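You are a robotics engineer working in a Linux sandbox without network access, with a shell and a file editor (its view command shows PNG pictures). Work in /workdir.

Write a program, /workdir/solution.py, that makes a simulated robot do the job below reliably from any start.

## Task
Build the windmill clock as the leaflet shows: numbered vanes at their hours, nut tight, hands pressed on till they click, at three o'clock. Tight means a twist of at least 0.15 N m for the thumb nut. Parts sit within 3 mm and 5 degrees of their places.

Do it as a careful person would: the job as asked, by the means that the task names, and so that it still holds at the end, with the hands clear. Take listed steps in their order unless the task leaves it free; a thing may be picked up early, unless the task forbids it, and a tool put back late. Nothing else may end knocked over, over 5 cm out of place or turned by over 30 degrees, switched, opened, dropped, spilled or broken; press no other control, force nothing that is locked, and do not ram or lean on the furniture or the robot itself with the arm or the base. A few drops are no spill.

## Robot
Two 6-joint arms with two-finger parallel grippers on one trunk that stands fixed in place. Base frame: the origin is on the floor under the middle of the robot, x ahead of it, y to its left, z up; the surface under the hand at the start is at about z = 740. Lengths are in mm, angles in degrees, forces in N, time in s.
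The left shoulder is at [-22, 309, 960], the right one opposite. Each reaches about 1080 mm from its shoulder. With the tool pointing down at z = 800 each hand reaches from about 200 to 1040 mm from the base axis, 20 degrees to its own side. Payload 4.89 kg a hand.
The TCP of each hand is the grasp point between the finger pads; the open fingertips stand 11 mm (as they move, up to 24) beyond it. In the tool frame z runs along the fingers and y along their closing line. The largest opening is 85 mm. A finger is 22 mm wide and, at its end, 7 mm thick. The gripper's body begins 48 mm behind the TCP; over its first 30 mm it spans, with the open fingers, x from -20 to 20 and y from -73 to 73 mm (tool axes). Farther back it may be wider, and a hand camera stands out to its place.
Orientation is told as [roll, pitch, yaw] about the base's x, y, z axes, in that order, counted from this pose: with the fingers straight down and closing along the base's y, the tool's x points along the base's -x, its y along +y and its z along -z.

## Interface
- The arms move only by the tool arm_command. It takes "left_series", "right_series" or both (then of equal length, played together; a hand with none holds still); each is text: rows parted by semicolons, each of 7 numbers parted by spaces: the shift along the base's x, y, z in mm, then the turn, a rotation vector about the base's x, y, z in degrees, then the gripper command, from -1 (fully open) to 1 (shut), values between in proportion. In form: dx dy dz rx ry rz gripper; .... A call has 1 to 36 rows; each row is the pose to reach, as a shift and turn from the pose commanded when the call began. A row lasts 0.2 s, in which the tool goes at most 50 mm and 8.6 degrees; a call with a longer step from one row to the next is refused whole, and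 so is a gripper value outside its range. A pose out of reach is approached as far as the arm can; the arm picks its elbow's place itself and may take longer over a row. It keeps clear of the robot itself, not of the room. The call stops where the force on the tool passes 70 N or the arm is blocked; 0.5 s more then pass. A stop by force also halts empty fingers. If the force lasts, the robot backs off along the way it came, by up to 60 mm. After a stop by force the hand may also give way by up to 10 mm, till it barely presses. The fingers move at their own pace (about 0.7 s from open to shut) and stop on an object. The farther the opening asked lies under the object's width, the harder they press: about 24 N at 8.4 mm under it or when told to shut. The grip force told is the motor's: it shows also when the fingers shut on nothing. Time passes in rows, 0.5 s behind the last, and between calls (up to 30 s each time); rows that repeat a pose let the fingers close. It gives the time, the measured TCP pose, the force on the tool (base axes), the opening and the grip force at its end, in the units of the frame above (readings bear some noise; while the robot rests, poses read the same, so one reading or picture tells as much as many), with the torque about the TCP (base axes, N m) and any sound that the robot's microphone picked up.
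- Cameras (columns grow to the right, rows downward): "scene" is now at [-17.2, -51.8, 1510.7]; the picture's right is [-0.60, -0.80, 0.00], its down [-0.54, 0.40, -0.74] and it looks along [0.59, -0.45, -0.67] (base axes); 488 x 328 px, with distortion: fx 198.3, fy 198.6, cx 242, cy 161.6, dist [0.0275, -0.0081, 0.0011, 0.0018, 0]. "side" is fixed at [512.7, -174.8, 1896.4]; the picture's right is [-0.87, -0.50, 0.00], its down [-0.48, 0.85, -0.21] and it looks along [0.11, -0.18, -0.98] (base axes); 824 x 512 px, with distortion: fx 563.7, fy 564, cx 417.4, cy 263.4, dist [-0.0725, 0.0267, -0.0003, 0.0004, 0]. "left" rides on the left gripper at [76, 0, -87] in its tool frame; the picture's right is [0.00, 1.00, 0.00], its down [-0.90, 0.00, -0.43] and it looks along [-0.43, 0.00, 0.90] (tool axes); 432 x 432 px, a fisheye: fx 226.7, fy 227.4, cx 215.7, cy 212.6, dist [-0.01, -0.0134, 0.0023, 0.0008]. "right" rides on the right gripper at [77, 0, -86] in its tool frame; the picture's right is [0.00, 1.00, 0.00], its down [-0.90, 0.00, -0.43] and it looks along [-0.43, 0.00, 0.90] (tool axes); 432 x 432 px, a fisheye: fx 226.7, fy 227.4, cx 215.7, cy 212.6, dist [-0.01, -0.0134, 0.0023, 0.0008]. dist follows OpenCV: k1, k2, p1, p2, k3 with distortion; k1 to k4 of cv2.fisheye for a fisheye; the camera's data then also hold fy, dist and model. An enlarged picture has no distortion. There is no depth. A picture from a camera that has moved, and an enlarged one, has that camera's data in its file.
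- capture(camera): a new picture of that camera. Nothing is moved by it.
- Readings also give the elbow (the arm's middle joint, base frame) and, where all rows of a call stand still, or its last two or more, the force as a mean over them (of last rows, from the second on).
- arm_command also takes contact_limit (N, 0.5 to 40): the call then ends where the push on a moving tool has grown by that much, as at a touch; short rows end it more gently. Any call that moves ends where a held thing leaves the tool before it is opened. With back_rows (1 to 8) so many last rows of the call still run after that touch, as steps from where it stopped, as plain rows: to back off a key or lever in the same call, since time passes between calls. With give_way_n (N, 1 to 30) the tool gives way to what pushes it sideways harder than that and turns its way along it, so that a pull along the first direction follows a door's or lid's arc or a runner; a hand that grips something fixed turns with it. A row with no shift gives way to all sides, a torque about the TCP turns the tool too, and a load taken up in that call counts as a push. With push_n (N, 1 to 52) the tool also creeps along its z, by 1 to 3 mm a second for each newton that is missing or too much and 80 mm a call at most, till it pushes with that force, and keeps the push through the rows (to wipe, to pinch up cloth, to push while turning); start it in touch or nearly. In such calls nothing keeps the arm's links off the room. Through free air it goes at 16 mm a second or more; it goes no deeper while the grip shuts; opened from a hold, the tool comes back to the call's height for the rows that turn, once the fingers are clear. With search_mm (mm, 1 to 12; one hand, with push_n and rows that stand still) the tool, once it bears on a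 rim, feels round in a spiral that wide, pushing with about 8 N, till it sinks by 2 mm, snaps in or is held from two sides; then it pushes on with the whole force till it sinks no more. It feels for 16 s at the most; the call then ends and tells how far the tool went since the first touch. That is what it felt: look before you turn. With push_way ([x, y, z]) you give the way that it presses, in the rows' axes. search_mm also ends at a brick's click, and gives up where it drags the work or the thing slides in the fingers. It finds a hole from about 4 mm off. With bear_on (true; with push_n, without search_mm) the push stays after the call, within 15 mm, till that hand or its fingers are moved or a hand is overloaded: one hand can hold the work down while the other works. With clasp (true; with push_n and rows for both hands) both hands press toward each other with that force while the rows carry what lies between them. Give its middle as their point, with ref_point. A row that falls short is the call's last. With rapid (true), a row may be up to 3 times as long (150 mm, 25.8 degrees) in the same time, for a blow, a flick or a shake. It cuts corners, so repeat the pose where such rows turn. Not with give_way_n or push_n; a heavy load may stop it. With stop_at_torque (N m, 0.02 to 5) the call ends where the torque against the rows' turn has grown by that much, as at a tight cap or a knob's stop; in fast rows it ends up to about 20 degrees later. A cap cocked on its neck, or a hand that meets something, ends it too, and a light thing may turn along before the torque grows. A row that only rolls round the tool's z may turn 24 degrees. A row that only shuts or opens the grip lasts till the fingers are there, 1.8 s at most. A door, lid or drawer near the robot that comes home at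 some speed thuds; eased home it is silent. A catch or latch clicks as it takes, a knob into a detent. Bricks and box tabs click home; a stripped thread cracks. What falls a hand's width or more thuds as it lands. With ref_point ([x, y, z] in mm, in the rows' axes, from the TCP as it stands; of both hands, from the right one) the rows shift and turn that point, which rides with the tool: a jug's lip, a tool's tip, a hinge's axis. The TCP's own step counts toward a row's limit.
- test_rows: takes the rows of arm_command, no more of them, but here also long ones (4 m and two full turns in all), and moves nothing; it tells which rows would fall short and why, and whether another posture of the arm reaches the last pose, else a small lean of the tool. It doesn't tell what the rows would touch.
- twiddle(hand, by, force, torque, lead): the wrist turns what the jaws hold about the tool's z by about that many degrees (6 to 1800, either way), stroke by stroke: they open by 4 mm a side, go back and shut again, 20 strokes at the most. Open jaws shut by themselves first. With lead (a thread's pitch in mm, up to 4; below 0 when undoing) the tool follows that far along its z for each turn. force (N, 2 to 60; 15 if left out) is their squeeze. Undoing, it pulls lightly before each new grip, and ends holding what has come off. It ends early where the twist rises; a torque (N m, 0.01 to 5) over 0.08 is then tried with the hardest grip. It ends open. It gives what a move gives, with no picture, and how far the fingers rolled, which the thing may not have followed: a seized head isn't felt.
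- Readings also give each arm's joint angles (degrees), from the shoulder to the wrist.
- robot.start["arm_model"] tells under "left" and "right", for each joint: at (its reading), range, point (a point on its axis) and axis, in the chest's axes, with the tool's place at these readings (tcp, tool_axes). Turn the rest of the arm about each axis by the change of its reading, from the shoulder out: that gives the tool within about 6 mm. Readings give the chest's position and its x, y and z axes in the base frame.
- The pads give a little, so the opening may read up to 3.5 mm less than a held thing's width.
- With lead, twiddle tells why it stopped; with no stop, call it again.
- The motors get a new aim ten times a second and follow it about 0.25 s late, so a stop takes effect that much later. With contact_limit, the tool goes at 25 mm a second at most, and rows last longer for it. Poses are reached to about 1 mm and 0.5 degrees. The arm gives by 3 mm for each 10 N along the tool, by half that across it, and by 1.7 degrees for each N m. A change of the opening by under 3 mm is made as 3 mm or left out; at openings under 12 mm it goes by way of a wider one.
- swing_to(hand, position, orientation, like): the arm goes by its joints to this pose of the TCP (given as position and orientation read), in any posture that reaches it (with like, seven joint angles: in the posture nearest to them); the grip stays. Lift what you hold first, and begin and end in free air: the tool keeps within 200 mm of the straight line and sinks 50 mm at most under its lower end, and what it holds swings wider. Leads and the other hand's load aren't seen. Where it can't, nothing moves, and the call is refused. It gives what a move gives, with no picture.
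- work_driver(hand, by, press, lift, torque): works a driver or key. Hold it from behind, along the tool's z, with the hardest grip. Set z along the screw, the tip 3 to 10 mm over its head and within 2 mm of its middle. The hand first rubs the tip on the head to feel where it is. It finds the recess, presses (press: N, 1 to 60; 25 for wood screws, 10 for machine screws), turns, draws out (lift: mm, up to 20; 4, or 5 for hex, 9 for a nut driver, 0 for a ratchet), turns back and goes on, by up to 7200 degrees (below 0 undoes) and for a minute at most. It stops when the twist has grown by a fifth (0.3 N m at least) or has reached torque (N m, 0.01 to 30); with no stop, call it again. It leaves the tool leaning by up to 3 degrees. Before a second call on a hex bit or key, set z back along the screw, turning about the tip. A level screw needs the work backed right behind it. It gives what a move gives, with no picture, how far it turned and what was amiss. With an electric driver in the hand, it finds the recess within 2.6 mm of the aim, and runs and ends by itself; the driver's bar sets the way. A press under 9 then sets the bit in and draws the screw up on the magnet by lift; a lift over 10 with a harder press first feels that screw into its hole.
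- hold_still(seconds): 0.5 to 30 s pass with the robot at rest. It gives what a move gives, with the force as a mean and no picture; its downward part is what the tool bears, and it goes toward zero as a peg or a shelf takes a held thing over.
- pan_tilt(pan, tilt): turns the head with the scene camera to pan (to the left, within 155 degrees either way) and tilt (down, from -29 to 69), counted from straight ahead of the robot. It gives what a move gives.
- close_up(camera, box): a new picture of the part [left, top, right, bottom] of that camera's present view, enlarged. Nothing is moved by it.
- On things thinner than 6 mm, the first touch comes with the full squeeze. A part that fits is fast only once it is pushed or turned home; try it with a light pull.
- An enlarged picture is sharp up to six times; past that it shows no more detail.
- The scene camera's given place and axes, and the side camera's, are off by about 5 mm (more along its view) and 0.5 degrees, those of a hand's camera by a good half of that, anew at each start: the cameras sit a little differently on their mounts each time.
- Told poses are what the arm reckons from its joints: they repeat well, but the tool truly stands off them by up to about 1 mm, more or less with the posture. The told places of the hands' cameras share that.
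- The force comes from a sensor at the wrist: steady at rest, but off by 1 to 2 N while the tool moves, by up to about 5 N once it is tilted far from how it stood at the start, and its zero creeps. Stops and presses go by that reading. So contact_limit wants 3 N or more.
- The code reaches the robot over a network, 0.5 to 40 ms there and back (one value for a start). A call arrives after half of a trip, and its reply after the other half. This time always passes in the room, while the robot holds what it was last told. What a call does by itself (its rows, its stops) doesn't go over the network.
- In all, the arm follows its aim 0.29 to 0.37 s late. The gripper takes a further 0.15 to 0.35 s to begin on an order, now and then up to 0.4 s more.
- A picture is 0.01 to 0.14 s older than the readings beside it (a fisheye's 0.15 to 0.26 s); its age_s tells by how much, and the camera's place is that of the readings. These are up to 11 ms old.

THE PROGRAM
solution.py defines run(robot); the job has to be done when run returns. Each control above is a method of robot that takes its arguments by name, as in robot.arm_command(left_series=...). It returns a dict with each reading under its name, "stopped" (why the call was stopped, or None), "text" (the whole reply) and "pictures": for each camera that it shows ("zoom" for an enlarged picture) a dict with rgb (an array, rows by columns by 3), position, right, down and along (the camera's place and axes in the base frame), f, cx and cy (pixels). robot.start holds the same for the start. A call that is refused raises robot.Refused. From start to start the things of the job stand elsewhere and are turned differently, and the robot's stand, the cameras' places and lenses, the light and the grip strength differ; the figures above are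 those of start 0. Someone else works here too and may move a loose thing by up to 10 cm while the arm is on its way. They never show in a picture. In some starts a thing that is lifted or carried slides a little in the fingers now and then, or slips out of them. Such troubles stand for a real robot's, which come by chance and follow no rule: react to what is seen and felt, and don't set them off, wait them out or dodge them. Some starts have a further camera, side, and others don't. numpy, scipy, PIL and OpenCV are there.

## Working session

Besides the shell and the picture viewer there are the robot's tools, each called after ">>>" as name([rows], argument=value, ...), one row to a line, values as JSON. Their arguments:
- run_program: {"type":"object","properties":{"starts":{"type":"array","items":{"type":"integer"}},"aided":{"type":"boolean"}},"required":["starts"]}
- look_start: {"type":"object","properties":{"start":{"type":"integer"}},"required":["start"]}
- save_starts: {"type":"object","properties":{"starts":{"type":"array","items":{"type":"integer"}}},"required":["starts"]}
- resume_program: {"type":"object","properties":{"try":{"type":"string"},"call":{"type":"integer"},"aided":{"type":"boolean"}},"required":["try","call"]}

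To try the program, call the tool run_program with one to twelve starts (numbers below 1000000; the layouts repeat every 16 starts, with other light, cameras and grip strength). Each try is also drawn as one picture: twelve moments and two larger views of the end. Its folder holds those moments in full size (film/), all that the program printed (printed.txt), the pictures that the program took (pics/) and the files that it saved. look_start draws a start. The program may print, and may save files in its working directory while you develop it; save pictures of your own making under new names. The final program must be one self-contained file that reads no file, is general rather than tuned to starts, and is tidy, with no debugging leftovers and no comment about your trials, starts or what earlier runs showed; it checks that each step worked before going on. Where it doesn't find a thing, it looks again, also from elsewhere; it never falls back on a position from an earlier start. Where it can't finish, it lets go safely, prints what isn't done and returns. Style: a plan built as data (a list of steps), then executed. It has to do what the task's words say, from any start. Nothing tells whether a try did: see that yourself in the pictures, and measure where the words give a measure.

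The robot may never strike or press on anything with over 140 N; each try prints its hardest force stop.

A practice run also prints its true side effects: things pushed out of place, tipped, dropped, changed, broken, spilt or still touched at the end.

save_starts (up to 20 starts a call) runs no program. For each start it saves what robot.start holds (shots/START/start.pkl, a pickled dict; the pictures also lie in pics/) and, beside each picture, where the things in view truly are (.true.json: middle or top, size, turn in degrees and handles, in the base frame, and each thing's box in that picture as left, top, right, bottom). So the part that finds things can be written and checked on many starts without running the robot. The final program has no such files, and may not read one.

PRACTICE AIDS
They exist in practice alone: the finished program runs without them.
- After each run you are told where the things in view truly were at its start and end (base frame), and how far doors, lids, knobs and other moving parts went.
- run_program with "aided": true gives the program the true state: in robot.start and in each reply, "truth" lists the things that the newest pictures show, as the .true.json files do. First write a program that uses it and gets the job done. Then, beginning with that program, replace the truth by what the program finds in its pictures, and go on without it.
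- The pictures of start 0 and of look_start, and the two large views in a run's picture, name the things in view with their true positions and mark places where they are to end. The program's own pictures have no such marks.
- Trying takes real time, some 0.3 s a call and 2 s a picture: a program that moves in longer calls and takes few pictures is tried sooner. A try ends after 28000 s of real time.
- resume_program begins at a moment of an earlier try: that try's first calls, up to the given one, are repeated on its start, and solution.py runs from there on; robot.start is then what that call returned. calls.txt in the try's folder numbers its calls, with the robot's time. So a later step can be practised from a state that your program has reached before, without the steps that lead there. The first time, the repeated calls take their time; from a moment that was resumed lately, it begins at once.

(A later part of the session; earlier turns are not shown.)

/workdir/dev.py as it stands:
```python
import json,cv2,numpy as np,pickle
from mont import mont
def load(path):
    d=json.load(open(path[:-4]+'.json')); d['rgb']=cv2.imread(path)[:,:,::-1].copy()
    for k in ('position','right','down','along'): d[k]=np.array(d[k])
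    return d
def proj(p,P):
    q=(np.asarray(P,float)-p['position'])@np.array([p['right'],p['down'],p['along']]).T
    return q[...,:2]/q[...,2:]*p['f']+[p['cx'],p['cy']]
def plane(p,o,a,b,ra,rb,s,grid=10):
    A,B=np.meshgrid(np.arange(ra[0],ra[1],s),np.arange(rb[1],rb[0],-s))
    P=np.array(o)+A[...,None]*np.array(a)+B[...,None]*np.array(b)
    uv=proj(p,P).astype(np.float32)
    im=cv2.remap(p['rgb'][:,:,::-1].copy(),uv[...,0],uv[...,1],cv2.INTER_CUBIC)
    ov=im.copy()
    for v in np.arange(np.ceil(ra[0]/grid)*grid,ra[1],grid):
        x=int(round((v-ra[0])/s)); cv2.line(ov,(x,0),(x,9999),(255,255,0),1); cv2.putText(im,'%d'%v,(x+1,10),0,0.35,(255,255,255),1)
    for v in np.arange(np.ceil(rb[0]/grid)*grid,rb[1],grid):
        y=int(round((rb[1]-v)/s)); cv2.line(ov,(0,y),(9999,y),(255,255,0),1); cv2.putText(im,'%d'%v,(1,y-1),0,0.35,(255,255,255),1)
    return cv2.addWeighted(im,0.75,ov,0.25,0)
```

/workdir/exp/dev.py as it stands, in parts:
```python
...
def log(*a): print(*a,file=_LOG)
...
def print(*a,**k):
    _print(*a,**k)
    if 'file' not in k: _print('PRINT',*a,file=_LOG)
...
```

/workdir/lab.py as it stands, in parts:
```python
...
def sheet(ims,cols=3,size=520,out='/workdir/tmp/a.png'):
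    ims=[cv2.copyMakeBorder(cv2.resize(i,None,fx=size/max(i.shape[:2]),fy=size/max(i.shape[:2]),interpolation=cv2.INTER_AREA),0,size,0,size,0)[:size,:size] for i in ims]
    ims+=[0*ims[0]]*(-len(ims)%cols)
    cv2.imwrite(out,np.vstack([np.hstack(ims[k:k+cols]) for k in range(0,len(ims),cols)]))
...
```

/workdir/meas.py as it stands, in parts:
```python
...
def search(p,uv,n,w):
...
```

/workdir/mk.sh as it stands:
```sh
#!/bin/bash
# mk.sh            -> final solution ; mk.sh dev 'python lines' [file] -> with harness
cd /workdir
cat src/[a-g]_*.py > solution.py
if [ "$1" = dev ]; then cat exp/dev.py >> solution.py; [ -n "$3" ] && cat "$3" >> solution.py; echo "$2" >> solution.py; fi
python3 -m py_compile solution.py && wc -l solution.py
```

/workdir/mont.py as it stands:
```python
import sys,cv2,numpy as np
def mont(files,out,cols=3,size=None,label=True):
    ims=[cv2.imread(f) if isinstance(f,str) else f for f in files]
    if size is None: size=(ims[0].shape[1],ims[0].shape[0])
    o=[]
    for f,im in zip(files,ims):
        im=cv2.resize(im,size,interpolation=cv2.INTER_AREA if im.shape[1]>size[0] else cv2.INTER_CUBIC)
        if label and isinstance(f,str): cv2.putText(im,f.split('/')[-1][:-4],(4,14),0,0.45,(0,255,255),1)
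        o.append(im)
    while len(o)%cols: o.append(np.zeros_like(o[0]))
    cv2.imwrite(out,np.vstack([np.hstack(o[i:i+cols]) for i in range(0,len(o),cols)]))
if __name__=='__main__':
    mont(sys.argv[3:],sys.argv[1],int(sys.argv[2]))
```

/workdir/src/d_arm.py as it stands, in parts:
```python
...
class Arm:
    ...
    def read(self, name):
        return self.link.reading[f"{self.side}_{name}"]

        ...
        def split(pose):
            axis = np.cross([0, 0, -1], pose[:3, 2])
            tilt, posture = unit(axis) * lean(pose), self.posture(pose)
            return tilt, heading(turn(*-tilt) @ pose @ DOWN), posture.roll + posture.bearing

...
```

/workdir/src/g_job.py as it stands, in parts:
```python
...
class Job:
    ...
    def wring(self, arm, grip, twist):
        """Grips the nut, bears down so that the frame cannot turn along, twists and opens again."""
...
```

View /workdir/runs/057_start412/film.png

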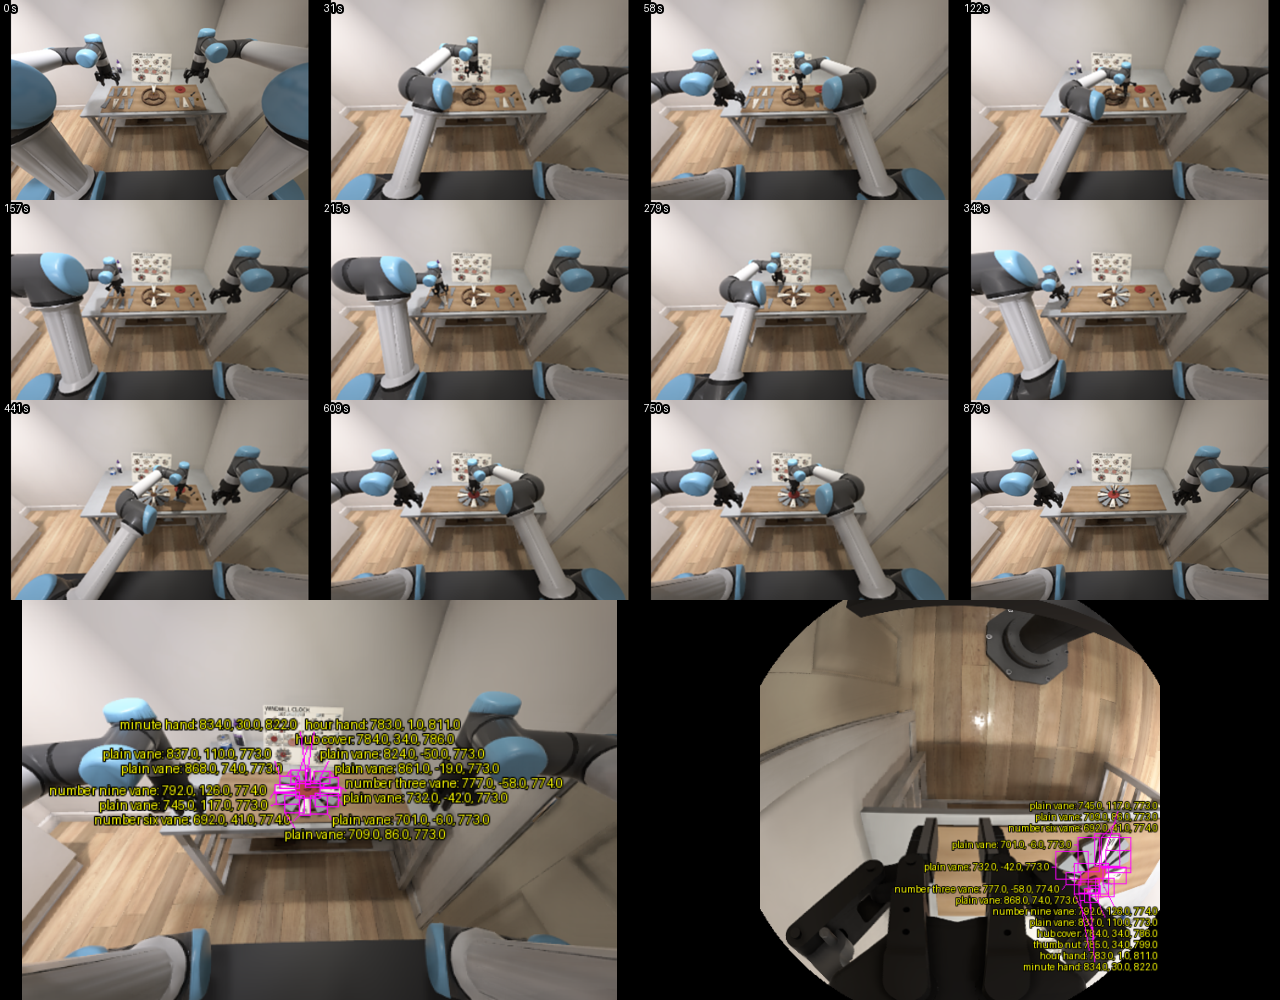

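```bash
cd /workdir && cat > tmp/x.py <<'EOF'
import glob,re,numpy as np
rows=[]
for f in sorted(glob.glob('/workdir/runs/0[3-5]*/log.txt')):
    s=open(f).read()
    m=re.search(r'STEP \d+ tighten nut.*?(?=STEP \d+ press hand|\Z)',s,re.S)
    if not m or 'nip_up' not in m.group(0): continue
    before=re.findall(r'fit track_wheel \d+ (\S+) \[.*?yaw (\S+)',s[:m.start()])
    after=re.findall(r'fit track_wheel \d+ (\S+) \[.*?yaw (\S+)',m.group(0))
    if not before or not after: continue
    mz=[float(x) for x in re.findall(r'nip_up<wring.*?Mz (\S+)',m.group(0))]
    fz=[float(x) for x in re.findall(r'nip_up<wring.*?F \(\S+ \S+ (\S+)\)',m.group(0))]
    tw=re.findall(r'== nip_up (\S+)',m.group(0))
    b=max(after,key=lambda t:float(t[0]))
    rows.append((f.split('/')[3],float(b[1])-float(before[-1][1]),len(mz),[round(float(t),2) for t in tw],mz,fz))
print(len(rows))
print('turn',np.round(np.percentile([abs(r[1]) for r in rows],[50,80,90,95,99,100]),1))
print('steps',np.bincount([r[2] for r in rows]))
for r in rows:
    if abs(r[1])>2.5 or r[2]>=14 or r[3][-1]<0.24: print(r[0],round(r[1],1),r[2],r[3],' '.join('%d'%(100*x) for x in r[4]),'| F',' '.join('%d'%x for x in r[5]))
EOF
python3 < tmp/x.py
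```

```text
132
turn [0.4 0.7 0.9 1.2 2.9 4.6]
steps [ 0  0  0  0  7 12  4  0  0  0  4 26 27 19  6  3 16  0  1  0  0  0  0  0
  0  0  1  2  0  0  1  0  1  0  0  0  0  0  0  0  0  0  0  0  0  0  0  1
  0  0  0  0  0  0  0  0  0  0  0  0  0  0  0  0  0  0  0  0  0  0  0  0
  0  0  0  0  0  0  0  0  0  0  0  0  0  0  0  0  0  0  0  0  0  0  0  0
  0  0  0  0  0  0  0  0  0  0  0  0  0  0  0  0  0  0  0  0  0  0  0  0
  0  0  0  0  0  0  0  0  0  0  0  0  0  0  0  0  0  0  0  0  0  0  0  0
  0  0  0  0  0  0  0  0  0  0  0  0  0  0  0  0  0  0  0  0  0  0  0  0
  0  0  0  0  0  0  0  0  0  0  0  0  0  0  0  0  0  0  0  0  0  0  0  0
  0  0  0  0  0  0  0  0  0  0  0  0  0  0  1]
032_start0 -0.4 16 [0.24] 13 15 16 13 12 10 9 3 13 16 22 21 27 26 24 22 | F 11 10 9 7 5 6 5 3 4 4 4 4 4 4 4 4
032_start14 -3.1 27 [0.05, 0.29] 2 3 1 4 5 5 6 4 5 6 4 6 6 4 5 3 14 10 7 1 15 17 21 14 18 28 33 | F 8 8 8 8 8 8 8 6 6 6 6 6 6 6 6 5 7 6 5 6 5 4 5 5 5 4 4
035_start9 -1.8 16 [0.23] 16 17 17 14 10 9 6 3 13 22 22 26 30 21 21 17 | F 8 6 7 6 6 4 5 5 5 3 3 3 4 3 3 3
036_start0 -0.4 16 [0.22] 16 15 11 11 9 7 2 12 20 22 23 26 28 23 26 16 | F 10 8 7 7 5 5 4 3 3 4 3 3 3 4 3 2
036_start6 -0.8 27 [0.0, 0.27] 5 2 3 2 5 4 5 6 3 3 4 3 5 6 4 6 8 6 11 12 11 13 17 20 25 20 32 | F 7 8 7 7 8 6 7 7 8 7 6 6 6 7 7 6 9 5 7 6 6 6 6 5 6 6 7
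039_start108 -0.8 14 [0.28] 19 19 19 17 13 10 10 5 15 20 27 31 21 34 | F 8 8 8 7 6 6 6 4 5 5 5 4 5 4
039_start109 -1.0 30 [0.07, 0.27] 2 1 3 1 2 1 1 0 1 2 3 1 2 2 4 1 20 25 24 22 22 17 11 8 1 7 16 20 32 30 | F 7 7 7 6 7 6 8 7 6 6 7 6 6 7 7 6 9 9 8 8 7 7 6 6 4 5 5 5 4 5
039_start117 -0.1 16 [0.24] 13 16 12 8 5 5 4 12 18 18 20 21 28 23 22 19 | F 8 8 7 6 6 5 4 5 4 4 4 4 2 1 2 2
044_start128 -1.8 32 [0.01, 0.2] 2 3 3 3 4 3 3 3 3 2 3 3 3 3 2 4 20 22 26 28 23 20 15 16 13 12 5 11 24 30 34 27 | F 11 11 8 9 9 9 9 9 9 9 9 9 9 9 8 8 12 11 9 9 8 8 6 6 6 4 5 5 5 4 4 5
044_start130 -0.3 16 [0.23] 16 18 18 18 15 6 5 2 14 24 25 27 33 24 24 20 | F 8 9 7 7 6 7 5 5 5 5 5 5 6 5 4 4
044_start134 -0.4 26 [0.04, 0.27] 0 1 -1 0 0 0 1 1 0 1 1 1 0 0 1 1 17 15 19 27 24 12 11 4 20 27 | F 9 9 9 10 9 9 9 9 9 9 10 9 9 9 9 9 9 10 9 9 8 7 7 8 7 7
045_start145 -0.1 16 [0.25] 11 8 7 6 -2 10 18 14 17 21 24 25 21 20 14 13 | F 8 7 7 5 7 5 6 4 4 4 3 3 4 4 4 4
045_start157 -0.2 18 [0.05, 0.28] 1 3 2 3 3 2 3 3 5 5 3 3 5 4 5 4 28 28 | F 6 6 7 7 7 7 7 7 7 7 7 7 7 7 7 7 6 6
047_start160 -1.2 47 [0.09, 0.03, 0.3] -3 3 4 5 4 5 4 1 1 2 5 7 10 9 13 11 3 2 3 1 3 3 1 4 4 3 3 2 2 3 2 1 17 19 20 18 15 22 23 18 9 9 7 17 25 31 33 | F 8 6 6 7 6 7 6 7 6 6 7 6 6 6 6 6 8 9 8 8 8 8 9 8 8 8 8 8 8 8 8 8 10 8 8 7 7 5 5 5 5 5 5 5 5 4 5
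047_start167 0.0 16 [0.22] 8 4 0 10 13 15 17 18 20 26 24 24 21 19 17 12 | F 9 9 7 7 6 6 6 5 5 6 6 6 5 4 4 4
047_start186 -0.6 14 [0.26] 15 17 19 16 14 13 4 5 7 16 23 21 26 34 | F 9 10 10 9 10 7 7 7 4 4 5 4 4 4
048_start176 -0.6 206 [0.13, 0.05, 0.04, 0.01, 0.12, 0.14, 0.18, 0.04, 0.04, 0.11, 0.06, 0.05, 0.26] 5 6 4 6 7 7 9 9 12 10 13 15 13 15 15 15 4 8 6 5 6 4 5 2 3 5 6 4 5 6 4 6 5 6 5 7 5 2 7 6 6 5 6 4 5 6 5 6 3 7 4 5 5 4 6 5 5 5 6 3 5 5 6 6 5 4 5 11 11 11 13 11 13 9 11 15 15 15 13 13 4 4 6 7 10 10 11 12 11 12 13 16 15 17 20 17 5 6 4 4 5 6 7 8 11 12 14 19 23 21 20 19 4 4 3 2 4 2 1 4 5 1 3 3 3 2 3 10 3 4 3 3 2 4 3 3 3 4 5 7 5 5 3 1 6 7 5 7 4 5 6 6 6 6 6 6 10 11 14 13 4 6 6 4 4 4 7 5 5 4 8 9 7 6 7 10 4 3 4 4 3 5 5 5 5 2 3 2 6 3 5 6 21 21 26 25 28 30 25 22 15 15 5 13 25 34 | F 9 8 9 8 8 8 8 8 8 9 8 8 9 8 8 8 10 11 9 8 9 8 8 8 8 9 8 9 9 9 8 8 9 8 8 9 8 9 8 8 9 8 9 8 9 8 8 8 11 10 11 8 8 8 9 9 9 8 9 9 8 9 8 8 9 8 8 8 9 8 8 9 8 9 8 8 8 9 8 8 8 8 8 8 8 9 9 8 8 9 8 8 8 8 8 8 9 9 9 8 8 9 9 9 8 8 8 8 9 8 8 9 11 11 10 9 9 8 8 8 8 8 8 8 9 8 9 8 11 11 10 10 10 10 10 8 8 8 8 8 8 8 7 8 11 10 11 11 11 9 9 9 9 9 8 9 9 9 9 9 9 8 9 8 8 9 9 9 9 9 9 9 8 8 8 9 8 9 9 9 8 8 9 8 8 9 8 9 8 9 9 9 11 10 8 8 8 8 8 8 8 8 8 7 7 8
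048_start177 -0.4 14 [0.27] 11 7 4 3 4 14 18 19 20 24 32 26 22 28 | F 8 7 6 5 5 4 5 6 5 5 3 4 3 4
048_start187 0.0 16 [0.22] 10 6 5 -1 13 16 17 20 22 24 18 23 25 21 19 12 | F 8 6 6 6 5 4 5 5 5 4 4 3 3 3 2 2
048_start188 -0.7 14 [0.35] 18 22 24 27 24 20 15 9 8 19 27 27 37 37 | F 9 9 8 9 8 6 6 6 6 4 5 4 4 5
048_start190 -0.5 14 [0.27] 7 5 0 -3 5 12 13 17 18 23 23 25 22 25 | F 8 6 7 5 5 5 6 5 4 3 4 3 4 4
049_start176 -2.6 15 [0.26] 18 17 18 15 14 10 6 1 11 15 18 24 27 30 28 | F 11 10 8 7 5 5 6 3 3 3 4 4 2 4 3
049_start192 -0.7 14 [0.27] 14 16 18 19 21 18 14 14 10 4 10 21 27 30 | F 11 11 10 10 7 6 6 6 5 6 4 4 4 3
049_start193 -0.2 16 [0.25] 15 16 13 11 5 11 22 22 22 30 27 33 30 27 25 23 | F 9 7 7 8 6 6 6 6 6 3 3 4 4 5 5 4
049_start202 -0.7 15 [0.29] 17 16 21 19 19 16 14 10 8 7 18 23 26 31 32 | F 11 11 9 9 9 8 6 7 5 4 3 5 4 4 3
050_start217 -0.6 16 [0.23] 11 17 12 11 9 6 5 14 19 22 22 23 24 21 21 20 | F 7 7 7 8 5 5 5 5 4 3 4 4 4 4 4 4
050_start222 0.0 16 [0.25] 12 9 4 3 3 5 15 21 19 25 28 22 23 23 22 16 | F 6 6 5 5 5 4 5 2 4 3 3 3 3 3 2 3
052_start224 -0.7 16 [0.28] 14 19 19 23 19 16 15 15 12 9 4 9 24 24 30 27 | F 10 9 8 9 8 7 6 7 5 4 4 5 4 5 4 5
055_start325 -0.2 16 [0.25] 12 10 6 1 2 10 15 16 20 20 24 25 22 21 15 15 | F 8 7 6 5 5 5 5 5 3 3 4 3 4 3 4 3
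055_start336 -0.4 16 [0.22] 11 10 11 7 5 5 -6 10 13 16 17 19 17 28 21 19 | F 10 8 9 8 7 6 4 4 4 4 3 4 4 4 4 3
055_start384 -1.2 15 [0.29] 16 16 21 17 14 12 9 5 4 16 21 23 26 30 34 | F 9 9 8 9 8 6 6 6 4 4 3 4 4 4 4
057_start411 -0.1 16 [0.21] 11 10 -2 3 12 15 16 22 20 24 23 20 15 16 12 9 | F 7 5 7 6 4 5 5 5 4 5 2 3 3 2 2 2
057_start412 -4.6 16 [0.26] 15 16 17 17 15 13 10 5 6 5 15 20 22 27 23 25 | F 8 6 6 6 6 4 4 4 4 2 3 3 3 3 2 3
```

```bash
cd /workdir && ./mk.sh && cp solution.py tmp/final_v2.py && awk 'length>120' solution.py; grep -n -i "open(\|pickle\|trial\|start [0-9]\|TODO\|debug\|truth" solution.py; python3 -m pyflakes solution.py 2>&1 | head
```

```text
1845 solution.py
1447:        self.todo = set(range(len(PLAN)))
1787:            self.todo |= {index for index, step in enumerate(PLAN) if step[1:] in anew}
1811:        while self.todo and failures[min(self.todo)] < self.TRIES:
1812:            index = min(self.todo)
1817:                self.todo.remove(index)
1844:    undone = [describe(PLAN[index]) for index in sorted(job.todo)]
python3.13: No module named pyflakes
```

>>> run_program(starts=[418,419,425,426,431,432,438,437,427,428,423,424])

```text
start 418: the program ran to its end; ended at 775 s after 471 calls; force stops 0; side effects: none; picture: runs/058_start418/film.png
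truly, at the start (base frame, mm): plain vane middle [700.0, -180.0, 753.0], turned -90.0 degrees; plain vane middle [700.0, 250.0, 753.0], turned -90.0 degrees; number three vane middle [860.0, 316.0, 754.0], turned 90.0 degrees; plain vane middle [700.0, -312.0, 753.0], turned -90.0 degrees; plain vane middle [700.0, 316.0, 753.0], turned 90.0 degrees; number six vane middle [700.0, -246.0, 754.0], turned 90.0 degrees; plain vane middle [700.0, 448.0, 753.0], turned 90.0 degrees; plain vane middle [860.0, 250.0, 753.0], turned -90.0 degrees; number nine vane middle [700.0, 382.0, 754.0], turned -90.0 degrees; plain vane middle [860.0, 382.0, 753.0], turned -90.0 degrees; plain vane middle [970.0, 510.0, 748.0], turned -159.0 degrees; hub cover middle [844.0, -214.0, 757.0], turned -179.0 degrees; thumb nut middle [699.0, -411.0, 754.0], turned 28.0 degrees; hour hand middle [838.0, -315.0, 754.0], turned 0.0 degrees; minute hand middle [894.0, -428.0, 745.0], turned -95.0 degrees; clock frame middle [802.0, 35.0, 787.0], turned -90.0 degrees
truly, at the end (base frame, mm): plain vane middle [864.0, -11.0, 773.0], turned -120.0 degrees; plain vane middle [738.0, -43.0, 773.0], turned 150.0 degrees; number three vane middle [783.0, -56.0, 774.0], turned 180.0 degrees; plain vane middle [831.0, 115.0, 773.0], turned -30.0 degrees; plain vane middle [704.0, -10.0, 773.0], turned 120.0 degrees; number six vane middle [692.0, 36.0, 774.0], turned 89.0 degrees; plain vane middle [705.0, 82.0, 773.0], turned 60.0 degrees; plain vane middle [830.0, -44.0, 773.0], turned -150.0 degrees; number nine vane middle [785.0, 128.0, 774.0], turned 0.0 degrees; plain vane middle [739.0, 116.0, 773.0], turned 30.0 degrees; plain vane middle [865.0, 81.0, 773.0], turned -60.0 degrees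; hub cover middle [784.0, 36.0, 786.0], turned -155.0 degrees; thumb nut middle [784.0, 36.0, 799.0], turned 8.0 degrees; hour hand middle [784.0, 3.0, 811.0], turned -90.0 degrees; minute hand middle [834.0, 36.0, 822.0], turned -90.0 degrees
set vane (VI at 6): the fingers did not get hold of the VI
The nut is tight: it bore 0.29 N m.
The clock is built.

start 419: the program ran to its end; ended at 823 s after 521 calls; force stops 0; side effects: none; picture: runs/058_start419/film.png
truly, at the start (base frame, mm): plain vane middle [750.0, -230.0, 753.0], turned -90.0 degrees; plain vane middle [750.0, 200.0, 753.0], turned -90.0 degrees; number three vane middle [910.0, 266.0, 754.0], turned 90.0 degrees; plain vane middle [750.0, -362.0, 753.0], turned -90.0 degrees; plain vane middle [750.0, 266.0, 753.0], turned 90.0 degrees; number six vane middle [750.0, -296.0, 754.0], turned 90.0 degrees; plain vane middle [738.0, 439.0, 753.0], turned -123.0 degrees; plain vane middle [910.0, 200.0, 753.0], turned -90.0 degrees; number nine vane middle [750.0, 332.0, 754.0], turned -90.0 degrees; plain vane middle [910.0, 332.0, 753.0], turned -90.0 degrees; plain vane middle [910.0, 398.0, 753.0], turned 90.0 degrees; hub cover middle [920.0, -265.0, 757.0], turned -90.0 degrees; thumb nut middle [745.0, -430.0, 754.0], turned -90.0 degrees; hour hand middle [888.0, -365.0, 754.0], turned 0.0 degrees; minute hand middle [904.0, -449.0, 754.0], turned -91.0 degrees
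truly, at the end (base frame, mm): plain vane middle [915.0, -62.0, 773.0], turned -120.0 degrees; plain vane middle [789.0, -95.0, 773.0], turned 150.0 degrees; number three vane middle [835.0, -108.0, 774.0], turned 180.0 degrees; plain vane middle [881.0, -95.0, 773.0], turned -150.0 degrees; plain vane middle [755.0, 30.0, 773.0], turned 60.0 degrees; number six vane middle [743.0, -15.0, 774.0], turned 90.0 degrees; plain vane middle [915.0, 30.0, 773.0], turned -60.0 degrees; plain vane middle [755.0, -61.0, 773.0], turned 119.0 degrees; number nine vane middle [835.0, 77.0, 774.0], turned 0.0 degrees; plain vane middle [789.0, 64.0, 773.0], turned 30.0 degrees; plain vane middle [881.0, 65.0, 773.0], turned -30.0 degrees; hub cover middle [835.0, -15.0, 786.0], turned -65.0 degrees; thumb nut middle [835.0, -16.0, 799.0], turned -109.0 degrees; hour hand middle [835.0, -48.0, 811.0], turned -89.0 degrees; minute hand middle [885.0, -15.0, 822.0], turned -89.0 degrees
set vane (VI at 6): the fingers did not get hold of the VI
set vane (plain at 8): the plain slipped out of the fingers
The nut is tight: it bore 0.27 N m.
The clock is built.

start 425: the program ran to its end; ended at 794 s after 498 calls; force stops 0; side effects: none; picture: runs/058_start425/film.png
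truly, at the start (base frame, mm): plain vane middle [750.0, -180.0, 753.0], turned -90.0 degrees; plain vane middle [750.0, 250.0, 753.0], turned -90.0 degrees; number three vane middle [910.0, 316.0, 754.0], turned 90.0 degrees; plain vane middle [750.0, -312.0, 753.0], turned -90.0 degrees; plain vane middle [750.0, 316.0, 753.0], turned 90.0 degrees; number six vane middle [750.0, -246.0, 754.0], turned 90.0 degrees; plain vane middle [745.0, 487.0, 753.0], turned -128.0 degrees; plain vane middle [910.0, 250.0, 753.0], turned -90.0 degrees; number nine vane middle [750.0, 382.0, 754.0], turned -90.0 degrees; plain vane middle [910.0, 382.0, 753.0], turned -90.0 degrees; plain vane middle [952.0, 480.0, 753.0], turned 135.0 degrees; hub cover middle [949.0, -206.0, 757.0], turned -2.0 degrees; thumb nut middle [794.0, -380.0, 754.0], turned 117.0 degrees; hour hand middle [914.0, -314.0, 754.0], turned 22.0 degrees; minute hand middle [851.0, -465.0, 750.0], turned 170.0 degrees; clock frame middle [852.0, 35.0, 787.0], turned -90.0 degrees
truly, at the end (base frame, mm): plain vane middle [917.0, -13.0, 773.0], turned -120.0 degrees; plain vane middle [883.0, -47.0, 773.0], turned -150.0 degrees; number three vane middle [837.0, -59.0, 774.0], turned 180.0 degrees; plain vane middle [917.0, 78.0, 773.0], turned -60.0 degrees; plain vane middle [757.0, -13.0, 773.0], turned 120.0 degrees; number six vane middle [745.0, 33.0, 774.0], turned 90.0 degrees; plain vane middle [757.0, 79.0, 773.0], turned 60.0 degrees; plain vane middle [790.0, -46.0, 773.0], turned 150.0 degrees; number nine vane middle [837.0, 125.0, 774.0], turned 0.0 degrees; plain vane middle [791.0, 112.0, 773.0], turned 30.0 degrees; plain vane middle [883.0, 113.0, 773.0], turned -30.0 degrees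; hub cover middle [837.0, 33.0, 786.0], turned -8.0 degrees; thumb nut middle [837.0, 33.0, 799.0], turned 99.0 degrees; hour hand middle [837.0, 1.0, 811.0], turned -90.0 degrees; minute hand middle [887.0, 33.0, 822.0], turned -90.0 degrees
The nut is tight: it bore 0.27 N m.
The clock is built.

start 426: the program ran to its end; ended at 741 s after 454 calls; force stops 0; side effects: none; picture: runs/058_start426/film.png
truly, at the start (base frame, mm): plain vane middle [439.0, -551.0, 753.0], turned -135.0 degrees; plain vane middle [743.0, -247.0, 753.0], turned -135.0 degrees; number three vane middle [902.0, -314.0, 754.0], turned 45.0 degrees; plain vane middle [345.0, -645.0, 753.0], turned -135.0 degrees; plain vane middle [789.0, -201.0, 753.0], turned 45.0 degrees; number six vane middle [392.0, -598.0, 754.0], turned 45.0 degrees; plain vane middle [895.0, -58.0, 752.0], turned 64.0 degrees; plain vane middle [856.0, -360.0, 753.0], turned -135.0 degrees; number nine vane middle [836.0, -154.0, 754.0], turned -135.0 degrees; plain vane middle [949.0, -267.0, 753.0], turned -135.0 degrees; plain vane middle [974.0, -144.0, 753.0], turned -40.0 degrees; hub cover middle [534.0, -696.0, 757.0], turned -135.0 degrees; thumb nut middle [251.0, -702.0, 752.0], turned -14.0 degrees; hour hand middle [440.0, -744.0, 754.0], turned -45.0 degrees; minute hand middle [415.0, -781.0, 754.0], turned 45.0 degrees; clock frame middle [663.0, -471.0, 787.0], turned -135.0 degrees
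truly, at the end (base frame, mm): plain vane middle [675.0, -549.0, 773.0], turned -165.0 degrees; plain vane middle [562.0, -484.0, 773.0], turned 105.0 degrees; number three vane middle [587.0, -525.0, 774.0], turned 135.0 degrees; plain vane middle [675.0, -371.0, 773.0], turned -15.0 degrees; plain vane middle [562.0, -436.0, 773.0], turned 75.0 degrees; number six vane middle [586.0, -395.0, 774.0], turned 45.0 degrees; plain vane middle [740.0, -436.0, 773.0], turned -75.0 degrees; plain vane middle [628.0, -549.0, 773.0], turned 165.0 degrees; number nine vane middle [716.0, -395.0, 774.0], turned -45.0 degrees; plain vane middle [627.0, -371.0, 773.0], turned 16.0 degrees; plain vane middle [741.0, -484.0, 773.0], turned -105.0 degrees; hub cover middle [652.0, -460.0, 786.0], turned -106.0 degrees; thumb nut middle [651.0, -460.0, 799.0], turned 54.0 degrees; hour hand middle [629.0, -483.0, 811.0], turned -134.0 degrees; minute hand middle [687.0, -495.0, 822.0], turned -135.0 degrees; clock frame middle [663.0, -472.0, 787.0], turned -135.0 degrees
The nut is tight: it bore 0.28 N m.
press hand (minute hand at 12): the minute hand slipped out of the fingers
The clock is built.

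start 431: the program ran to its end; ended at 750 s after 485 calls; force stops 0; side effects: none; picture: runs/058_start431/film.png
truly, at the start (base frame, mm): plain vane middle [750.0, -230.0, 753.0], turned -90.0 degrees; plain vane middle [750.0, 200.0, 753.0], turned -90.0 degrees; number three vane middle [910.0, 266.0, 754.0], turned 90.0 degrees; plain vane middle [750.0, -362.0, 753.0], turned -90.0 degrees; plain vane middle [750.0, 266.0, 753.0], turned 90.0 degrees; number six vane middle [750.0, -296.0, 754.0], turned 90.0 degrees; plain vane middle [724.0, 434.0, 753.0], turned -137.0 degrees; plain vane middle [910.0, 200.0, 753.0], turned -90.0 degrees; number nine vane middle [750.0, 332.0, 754.0], turned -90.0 degrees; plain vane middle [910.0, 332.0, 753.0], turned -90.0 degrees; plain vane middle [957.0, 457.0, 751.0], turned -133.0 degrees; hub cover middle [920.0, -265.0, 757.0], turned -90.0 degrees; thumb nut middle [800.0, -463.0, 754.0], turned 1.0 degrees; hour hand middle [888.0, -365.0, 754.0], turned 0.0 degrees; minute hand middle [925.0, -446.0, 754.0], turned 113.0 degrees
truly, at the end (base frame, mm): plain vane middle [914.0, -62.0, 773.0], turned -120.0 degrees; plain vane middle [788.0, -96.0, 773.0], turned 150.0 degrees; number three vane middle [834.0, -108.0, 774.0], turned -180.0 degrees; plain vane middle [880.0, -96.0, 773.0], turned -150.0 degrees; plain vane middle [755.0, 30.0, 773.0], turned 60.0 degrees; number six vane middle [742.0, -16.0, 774.0], turned 90.0 degrees; plain vane middle [880.0, 64.0, 773.0], turned -30.0 degrees; plain vane middle [755.0, -62.0, 773.0], turned 120.0 degrees; number nine vane middle [834.0, 76.0, 774.0], turned 0.0 degrees; plain vane middle [788.0, 64.0, 773.0], turned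 30.0 degrees; plain vane middle [914.0, 30.0, 773.0], turned -60.0 degrees; hub cover middle [834.0, -16.0, 786.0], turned -65.0 degrees; thumb nut middle [834.0, -16.0, 799.0], turned -19.0 degrees; hour hand middle [834.0, -48.0, 811.0], turned -90.0 degrees; minute hand middle [884.0, -15.0, 822.0], turned -90.0 degrees
The nut is tight: it bore 0.24 N m.
The clock is built.

start 432: the program ran to its end; ended at 742 s after 459 calls; force stops 0; side effects: none; picture: runs/058_start432/film.png
truly, at the start (base frame, mm): plain vane middle [439.0, -551.0, 753.0], turned -135.0 degrees; plain vane middle [743.0, -247.0, 753.0], turned -135.0 degrees; number three vane middle [902.0, -314.0, 754.0], turned 45.0 degrees; plain vane middle [345.0, -645.0, 753.0], turned -135.0 degrees; plain vane middle [789.0, -201.0, 753.0], turned 45.0 degrees; number six vane middle [392.0, -598.0, 754.0], turned 45.0 degrees; plain vane middle [934.0, -92.0, 753.0], turned 149.0 degrees; plain vane middle [856.0, -360.0, 753.0], turned -135.0 degrees; number nine vane middle [836.0, -154.0, 754.0], turned -135.0 degrees; plain vane middle [949.0, -267.0, 753.0], turned -135.0 degrees; plain vane middle [1027.0, -177.0, 749.0], turned -135.0 degrees; hub cover middle [562.0, -712.0, 757.0], turned 20.0 degrees; thumb nut middle [311.0, -713.0, 754.0], turned 162.0 degrees; hour hand middle [440.0, -744.0, 754.0], turned -45.0 degrees; minute hand middle [351.0, -794.0, 754.0], turned 93.0 degrees; clock frame middle [663.0, -471.0, 787.0], turned -135.0 degrees
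truly, at the end (base frame, mm): plain vane middle [674.0, -548.0, 773.0], turned -165.0 degrees; plain vane middle [561.0, -484.0, 773.0], turned 105.0 degrees; number three vane middle [585.0, -525.0, 774.0], turned 135.0 degrees; plain vane middle [673.0, -370.0, 773.0], turned -15.0 degrees; plain vane middle [560.0, -436.0, 773.0], turned 75.0 degrees; number six vane middle [584.0, -395.0, 774.0], turned 45.0 degrees; plain vane middle [738.0, -435.0, 773.0], turned -75.0 degrees; plain vane middle [626.0, -549.0, 773.0], turned 165.0 degrees; number nine vane middle [714.0, -394.0, 774.0], turned -44.0 degrees; plain vane middle [625.0, -370.0, 773.0], turned 15.0 degrees; plain vane middle [738.0, -482.0, 773.0], turned -104.0 degrees; hub cover middle [649.0, -459.0, 786.0], turned 21.0 degrees; thumb nut middle [650.0, -459.0, 799.0], turned 146.0 degrees; hour hand middle [627.0, -483.0, 811.0], turned -134.0 degrees; minute hand middle [685.0, -494.0, 822.0], turned -134.0 degrees; clock frame middle [662.0, -471.0, 787.0], turned -135.0 degrees
The nut is tight: it bore 0.26 N m.
The clock is built.

start 438: the program ran to its end; ended at 790 s after 486 calls; force stops 0; side effects: none; picture: runs/058_start438/film.png
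truly, at the start (base frame, mm): plain vane middle [704.0, -195.0, 753.0], turned -91.0 degrees; plain vane middle [750.0, 200.0, 753.0], turned -90.0 degrees; number three vane middle [910.0, 266.0, 754.0], turned 90.0 degrees; plain vane middle [750.0, -362.0, 753.0], turned -90.0 degrees; plain vane middle [750.0, 266.0, 753.0], turned 90.0 degrees; number six vane middle [750.0, -296.0, 754.0], turned 90.0 degrees; plain vane middle [757.0, 455.0, 751.0], turned -151.0 degrees; plain vane middle [910.0, 200.0, 753.0], turned -90.0 degrees; number nine vane middle [750.0, 332.0, 754.0], turned -90.0 degrees; plain vane middle [910.0, 332.0, 753.0], turned -90.0 degrees; plain vane middle [995.0, 450.0, 751.0], turned -123.0 degrees; hub cover middle [920.0, -265.0, 757.0], turned -90.0 degrees; thumb nut middle [769.0, -446.0, 754.0], turned 103.0 degrees; hour hand middle [888.0, -365.0, 754.0], turned 0.0 degrees; minute hand middle [901.0, -473.0, 745.0], turned -88.0 degrees; clock frame middle [852.0, -15.0, 787.0], turned -90.0 degrees
truly, at the end (base frame, mm): plain vane middle [915.0, -60.0, 773.0], turned -120.0 degrees; plain vane middle [789.0, -94.0, 773.0], turned 151.0 degrees; number three vane middle [835.0, -106.0, 774.0], turned -180.0 degrees; plain vane middle [881.0, -93.0, 773.0], turned -150.0 degrees; plain vane middle [754.0, 32.0, 773.0], turned 61.0 degrees; number six vane middle [742.0, -14.0, 774.0], turned 91.0 degrees; plain vane middle [880.0, 66.0, 773.0], turned -29.0 degrees; plain vane middle [755.0, -60.0, 773.0], turned 120.0 degrees; number nine vane middle [834.0, 79.0, 774.0], turned 1.0 degrees; plain vane middle [788.0, 66.0, 773.0], turned 31.0 degrees; plain vane middle [915.0, 33.0, 773.0], turned -60.0 degrees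; hub cover middle [835.0, -13.0, 786.0], turned -66.0 degrees; thumb nut middle [835.0, -14.0, 799.0], turned 68.0 degrees; hour hand middle [835.0, -46.0, 811.0], turned -89.0 degrees; minute hand middle [884.0, -14.0, 822.0], turned -90.0 degrees
The nut is tight: it bore 0.26 N m.
The clock is built.

start 437: the program ran to its end; ended at 843 s after 522 calls; force stops 0; side effects: none; picture: runs/058_start437/film.png
truly, at the start (base frame, mm): plain vane middle [750.0, -180.0, 753.0], turned -90.0 degrees; plain vane middle [750.0, 250.0, 753.0], turned -90.0 degrees; number three vane middle [910.0, 316.0, 754.0], turned 90.0 degrees; plain vane middle [750.0, -312.0, 753.0], turned -90.0 degrees; plain vane middle [750.0, 316.0, 753.0], turned 90.0 degrees; number six vane middle [750.0, -246.0, 754.0], turned 90.0 degrees; plain vane middle [689.0, 483.0, 754.0], turned -6.0 degrees; plain vane middle [910.0, 250.0, 753.0], turned -90.0 degrees; number nine vane middle [750.0, 382.0, 754.0], turned -90.0 degrees; plain vane middle [910.0, 382.0, 753.0], turned -90.0 degrees; plain vane middle [910.0, 448.0, 753.0], turned 90.0 degrees; hub cover middle [920.0, -215.0, 757.0], turned -90.0 degrees; thumb nut middle [726.0, -386.0, 754.0], turned -176.0 degrees; hour hand middle [888.0, -315.0, 754.0], turned 0.0 degrees; minute hand middle [834.0, -452.0, 745.0], turned 108.0 degrees
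truly, at the end (base frame, mm): plain vane middle [913.0, -12.0, 773.0], turned -120.0 degrees; plain vane middle [879.0, -45.0, 773.0], turned -150.0 degrees; number three vane middle [832.0, -57.0, 774.0], turned 180.0 degrees; plain vane middle [914.0, 80.0, 773.0], turned -60.0 degrees; plain vane middle [753.0, -11.0, 773.0], turned 119.0 degrees; number six vane middle [741.0, 36.0, 774.0], turned 90.0 degrees; plain vane middle [880.0, 114.0, 773.0], turned -31.0 degrees; plain vane middle [787.0, -45.0, 773.0], turned 149.0 degrees; number nine vane middle [834.0, 127.0, 774.0], turned 0.0 degrees; plain vane middle [787.0, 115.0, 773.0], turned 30.0 degrees; plain vane middle [753.0, 81.0, 773.0], turned 60.0 degrees; hub cover middle [833.0, 34.0, 786.0], turned -62.0 degrees; thumb nut middle [833.0, 35.0, 799.0], turned 155.0 degrees; hour hand middle [833.0, 2.0, 811.0], turned -91.0 degrees; minute hand middle [883.0, 35.0, 822.0], turned -90.0 degrees
set vane (plain at 11): the plain slipped out of the fingers
The nut is tight: it bore 0.33 N m.
The clock is built.

start 427: the program ran to its end; ended at 700 s after 444 calls; force stops 0; side effects: none; picture: runs/058_start427/film.png
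truly, at the start (base frame, mm): plain vane middle [700.0, -230.0, 753.0], turned -90.0 degrees; plain vane middle [700.0, 200.0, 753.0], turned -90.0 degrees; number three vane middle [860.0, 266.0, 754.0], turned 90.0 degrees; plain vane middle [700.0, -362.0, 753.0], turned -90.0 degrees; plain vane middle [700.0, 266.0, 753.0], turned 90.0 degrees; number six vane middle [700.0, -296.0, 754.0], turned 90.0 degrees; plain vane middle [680.0, 442.0, 752.0], turned 91.0 degrees; plain vane middle [860.0, 200.0, 753.0], turned -90.0 degrees; number nine vane middle [700.0, 332.0, 754.0], turned -90.0 degrees; plain vane middle [860.0, 332.0, 753.0], turned -90.0 degrees; plain vane middle [952.0, 410.0, 753.0], turned 84.0 degrees; hub cover middle [870.0, -265.0, 757.0], turned -90.0 degrees; thumb nut middle [714.0, -457.0, 754.0], turned 116.0 degrees; hour hand middle [838.0, -365.0, 754.0], turned 0.0 degrees; minute hand middle [849.0, -492.0, 745.0], turned -99.0 degrees; clock frame middle [802.0, -15.0, 787.0], turned -90.0 degrees
truly, at the end (base frame, mm): plain vane middle [867.0, -62.0, 773.0], turned -120.0 degrees; plain vane middle [833.0, -96.0, 773.0], turned -150.0 degrees; number three vane middle [787.0, -107.0, 774.0], turned 180.0 degrees; plain vane middle [741.0, -95.0, 773.0], turned 150.0 degrees; plain vane middle [707.0, -62.0, 773.0], turned 120.0 degrees; number six vane middle [695.0, -16.0, 774.0], turned 90.0 degrees; plain vane middle [867.0, 30.0, 773.0], turned -60.0 degrees; plain vane middle [741.0, 64.0, 773.0], turned 30.0 degrees; number nine vane middle [787.0, 77.0, 774.0], turned 0.0 degrees; plain vane middle [833.0, 64.0, 773.0], turned -30.0 degrees; plain vane middle [707.0, 31.0, 773.0], turned 60.0 degrees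; hub cover middle [787.0, -16.0, 786.0], turned -62.0 degrees; thumb nut middle [787.0, -16.0, 799.0], turned 99.0 degrees; hour hand middle [787.0, -48.0, 811.0], turned -89.0 degrees; minute hand middle [837.0, -16.0, 822.0], turned -90.0 degrees
The nut is tight: it bore 0.26 N m.
The clock is built.

start 428: the program ran to its end; ended at 833 s after 537 calls; force stops 0; side effects: none; picture: runs/058_start428/film.png
truly, at the start (base frame, mm): plain vane middle [700.0, -180.0, 753.0], turned -90.0 degrees; plain vane middle [700.0, 250.0, 753.0], turned -90.0 degrees; number three vane middle [860.0, 316.0, 754.0], turned 90.0 degrees; plain vane middle [700.0, -312.0, 753.0], turned -90.0 degrees; plain vane middle [700.0, 316.0, 753.0], turned 90.0 degrees; number six vane middle [700.0, -246.0, 754.0], turned 90.0 degrees; plain vane middle [714.0, 461.0, 753.0], turned 74.0 degrees; plain vane middle [860.0, 250.0, 753.0], turned -90.0 degrees; number nine vane middle [700.0, 382.0, 754.0], turned -90.0 degrees; plain vane middle [860.0, 382.0, 753.0], turned -90.0 degrees; plain vane middle [860.0, 448.0, 753.0], turned 90.0 degrees; hub cover middle [881.0, -230.0, 757.0], turned -88.0 degrees; thumb nut middle [733.0, -367.0, 754.0], turned 114.0 degrees; hour hand middle [814.0, -348.0, 754.0], turned -44.0 degrees; minute hand middle [792.0, -446.0, 745.0], turned -95.0 degrees; clock frame middle [802.0, 35.0, 787.0], turned -90.0 degrees
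truly, at the end (base frame, mm): plain vane middle [864.0, -11.0, 773.0], turned -120.0 degrees; plain vane middle [738.0, -44.0, 773.0], turned 150.0 degrees; number three vane middle [784.0, -56.0, 774.0], turned -180.0 degrees; plain vane middle [864.0, 81.0, 773.0], turned -60.0 degrees; plain vane middle [704.0, -10.0, 773.0], turned 120.0 degrees; number six vane middle [692.0, 36.0, 774.0], turned 90.0 degrees; plain vane middle [705.0, 82.0, 773.0], turned 60.0 degrees; plain vane middle [830.0, -44.0, 773.0], turned -150.0 degrees; number nine vane middle [785.0, 128.0, 774.0], turned 0.0 degrees; plain vane middle [738.0, 116.0, 773.0], turned 30.0 degrees; plain vane middle [830.0, 115.0, 773.0], turned -30.0 degrees; hub cover middle [784.0, 36.0, 786.0], turned -108.0 degrees; thumb nut middle [784.0, 36.0, 799.0], turned 100.0 degrees; hour hand middle [785.0, 3.0, 811.0], turned -90.0 degrees; minute hand middle [834.0, 35.0, 822.0], turned -91.0 degrees
set vane (plain at 10): the plain slipped out of the fingers
set vane (plain at 11): the plain slipped out of the fingers
The nut is tight: it bore 0.26 N m.
press hand (minute hand at 12): the minute hand slipped out of the fingers
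The clock is built.

start 423: the program ran to its end; ended at 973 s after 608 calls; force stops 0; side effects: none; picture: runs/058_start423/film.png
truly, at the start (base frame, mm): plain vane middle [750.0, -230.0, 753.0], turned -90.0 degrees; plain vane middle [750.0, 200.0, 753.0], turned -90.0 degrees; number three vane middle [910.0, 266.0, 754.0], turned 90.0 degrees; plain vane middle [750.0, -362.0, 753.0], turned -90.0 degrees; plain vane middle [750.0, 266.0, 753.0], turned 90.0 degrees; number six vane middle [750.0, -296.0, 754.0], turned 90.0 degrees; plain vane middle [727.0, 458.0, 751.0], turned 139.0 degrees; plain vane middle [910.0, 200.0, 753.0], turned -90.0 degrees; number nine vane middle [750.0, 332.0, 754.0], turned -90.0 degrees; plain vane middle [910.0, 332.0, 753.0], turned -90.0 degrees; plain vane middle [922.0, 400.0, 753.0], turned 89.0 degrees; hub cover middle [931.0, -476.0, 755.0], turned 41.0 degrees; thumb nut middle [765.0, -495.0, 745.0], turned -94.0 degrees; hour hand middle [888.0, -365.0, 754.0], turned 0.0 degrees; minute hand middle [771.0, -425.0, 754.0], turned 83.0 degrees
truly, at the end (base frame, mm): plain vane middle [914.0, -62.0, 773.0], turned -120.0 degrees; plain vane middle [788.0, -96.0, 773.0], turned 150.0 degrees; number three vane middle [835.0, -108.0, 774.0], turned -180.0 degrees; plain vane middle [880.0, -96.0, 773.0], turned -150.0 degrees; plain vane middle [754.0, 30.0, 773.0], turned 60.0 degrees; number six vane middle [742.0, -16.0, 774.0], turned 90.0 degrees; plain vane middle [914.0, 30.0, 773.0], turned -60.0 degrees; plain vane middle [755.0, -62.0, 773.0], turned 120.0 degrees; number nine vane middle [833.0, 76.0, 774.0], turned 0.0 degrees; plain vane middle [788.0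, 63.0, 773.0], turned 31.0 degrees; plain vane middle [880.0, 63.0, 773.0], turned -29.0 degrees; hub cover middle [834.0, -16.0, 786.0], turned 26.0 degrees; thumb nut middle [834.0, -16.0, 799.0], turned -112.0 degrees; hour hand middle [834.0, -49.0, 811.0], turned -90.0 degrees; minute hand middle [884.0, -16.0, 822.0], turned -90.0 degrees
set vane (plain at 8): the plain slipped out of the fingers
set vane (plain at 10): the plain slipped out of the fingers
set vane (plain at 11): the plain slipped out of the fingers
set vane (plain at 11): the fingers did not get hold of the plain
The nut is tight: it bore 0.28 N m.
press hand (minute hand at 12): the minute hand slipped out of the fingers
The clock is built.

start 424: the program ran to its end; ended at 837 s after 520 calls; force stops 0; side effects: none; picture: runs/058_start424/film.png
truly, at the start (base frame, mm): plain vane middle [750.0, -230.0, 753.0], turned -90.0 degrees; plain vane middle [750.0, 200.0, 753.0], turned -90.0 degrees; number three vane middle [910.0, 266.0, 754.0], turned 90.0 degrees; plain vane middle [750.0, -362.0, 753.0], turned -90.0 degrees; plain vane middle [750.0, 266.0, 753.0], turned 90.0 degrees; number six vane middle [750.0, -296.0, 754.0], turned 90.0 degrees; plain vane middle [706.0, 432.0, 753.0], turned 138.0 degrees; plain vane middle [910.0, 200.0, 753.0], turned -90.0 degrees; number nine vane middle [750.0, 332.0, 754.0], turned -90.0 degrees; plain vane middle [910.0, 332.0, 753.0], turned -90.0 degrees; plain vane middle [895.0, 436.0, 753.0], turned 173.0 degrees; hub cover middle [920.0, -265.0, 757.0], turned -90.0 degrees; thumb nut middle [734.0, -495.0, 745.0], turned -132.0 degrees; hour hand middle [888.0, -365.0, 754.0], turned 0.0 degrees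; minute hand middle [890.0, -468.0, 754.0], turned -41.0 degrees
truly, at the end (base frame, mm): plain vane middle [914.0, -61.0, 773.0], turned -120.0 degrees; plain vane middle [788.0, -96.0, 773.0], turned 150.0 degrees; number three vane middle [834.0, -108.0, 774.0], turned -179.0 degrees; plain vane middle [881.0, -95.0, 773.0], turned -149.0 degrees; plain vane middle [753.0, 30.0, 773.0], turned 61.0 degrees; number six vane middle [741.0, -16.0, 774.0], turned 90.0 degrees; plain vane middle [913.0, 31.0, 773.0], turned -60.0 degrees; plain vane middle [754.0, -62.0, 773.0], turned 121.0 degrees; number nine vane middle [833.0, 77.0, 774.0], turned 1.0 degrees; plain vane middle [787.0, 64.0, 773.0], turned 31.0 degrees; plain vane middle [879.0, 64.0, 773.0], turned -29.0 degrees; hub cover middle [834.0, -16.0, 786.0], turned -75.0 degrees; thumb nut middle [834.0, -16.0, 799.0], turned -140.0 degrees; hour hand middle [834.0, -48.0, 811.0], turned -89.0 degrees; minute hand middle [883.0, -15.0, 822.0], turned -89.0 degrees
The nut is tight: it bore 0.25 N m.
The clock is built.
```

```bash
cd /workdir && ls runs/058_start423 && ls runs/058_start423/pics | sort -n | tail -16 && cat > tmp/x.py <<'EOF'
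from lab import *
ims=[]
for n in (418,419,425,426,431,432,438,437,427,428,423,424):
    fs=sorted(glob.glob(f'/workdir/runs/058_start{n}/pics/*_zoom.png'),key=lambda f:int(f.split('/')[-1].split('_')[0]))
    cand=[cv2.imread(f) for f in fs[-16:]]
    im=max(cand[::-1],key=lambda i:0) if False else cand[0]
    im=cand[len(cand)-16] 
    ims.append(im)
sheet(ims,4,360)
EOF
python3 < tmp/x.py
```

```text
calls.txt
film
film.png
pics
printed.txt
solution.py
653_zoom.json
653_zoom.png
654_zoom.json
654_zoom.png
655_zoom.json
655_zoom.png
656_zoom.json
656_zoom.png
657_zoom.json
657_zoom.png
658_zoom.json
658_zoom.png
659_zoom.json
659_zoom.png
660_zoom.json
660_zoom.png
```

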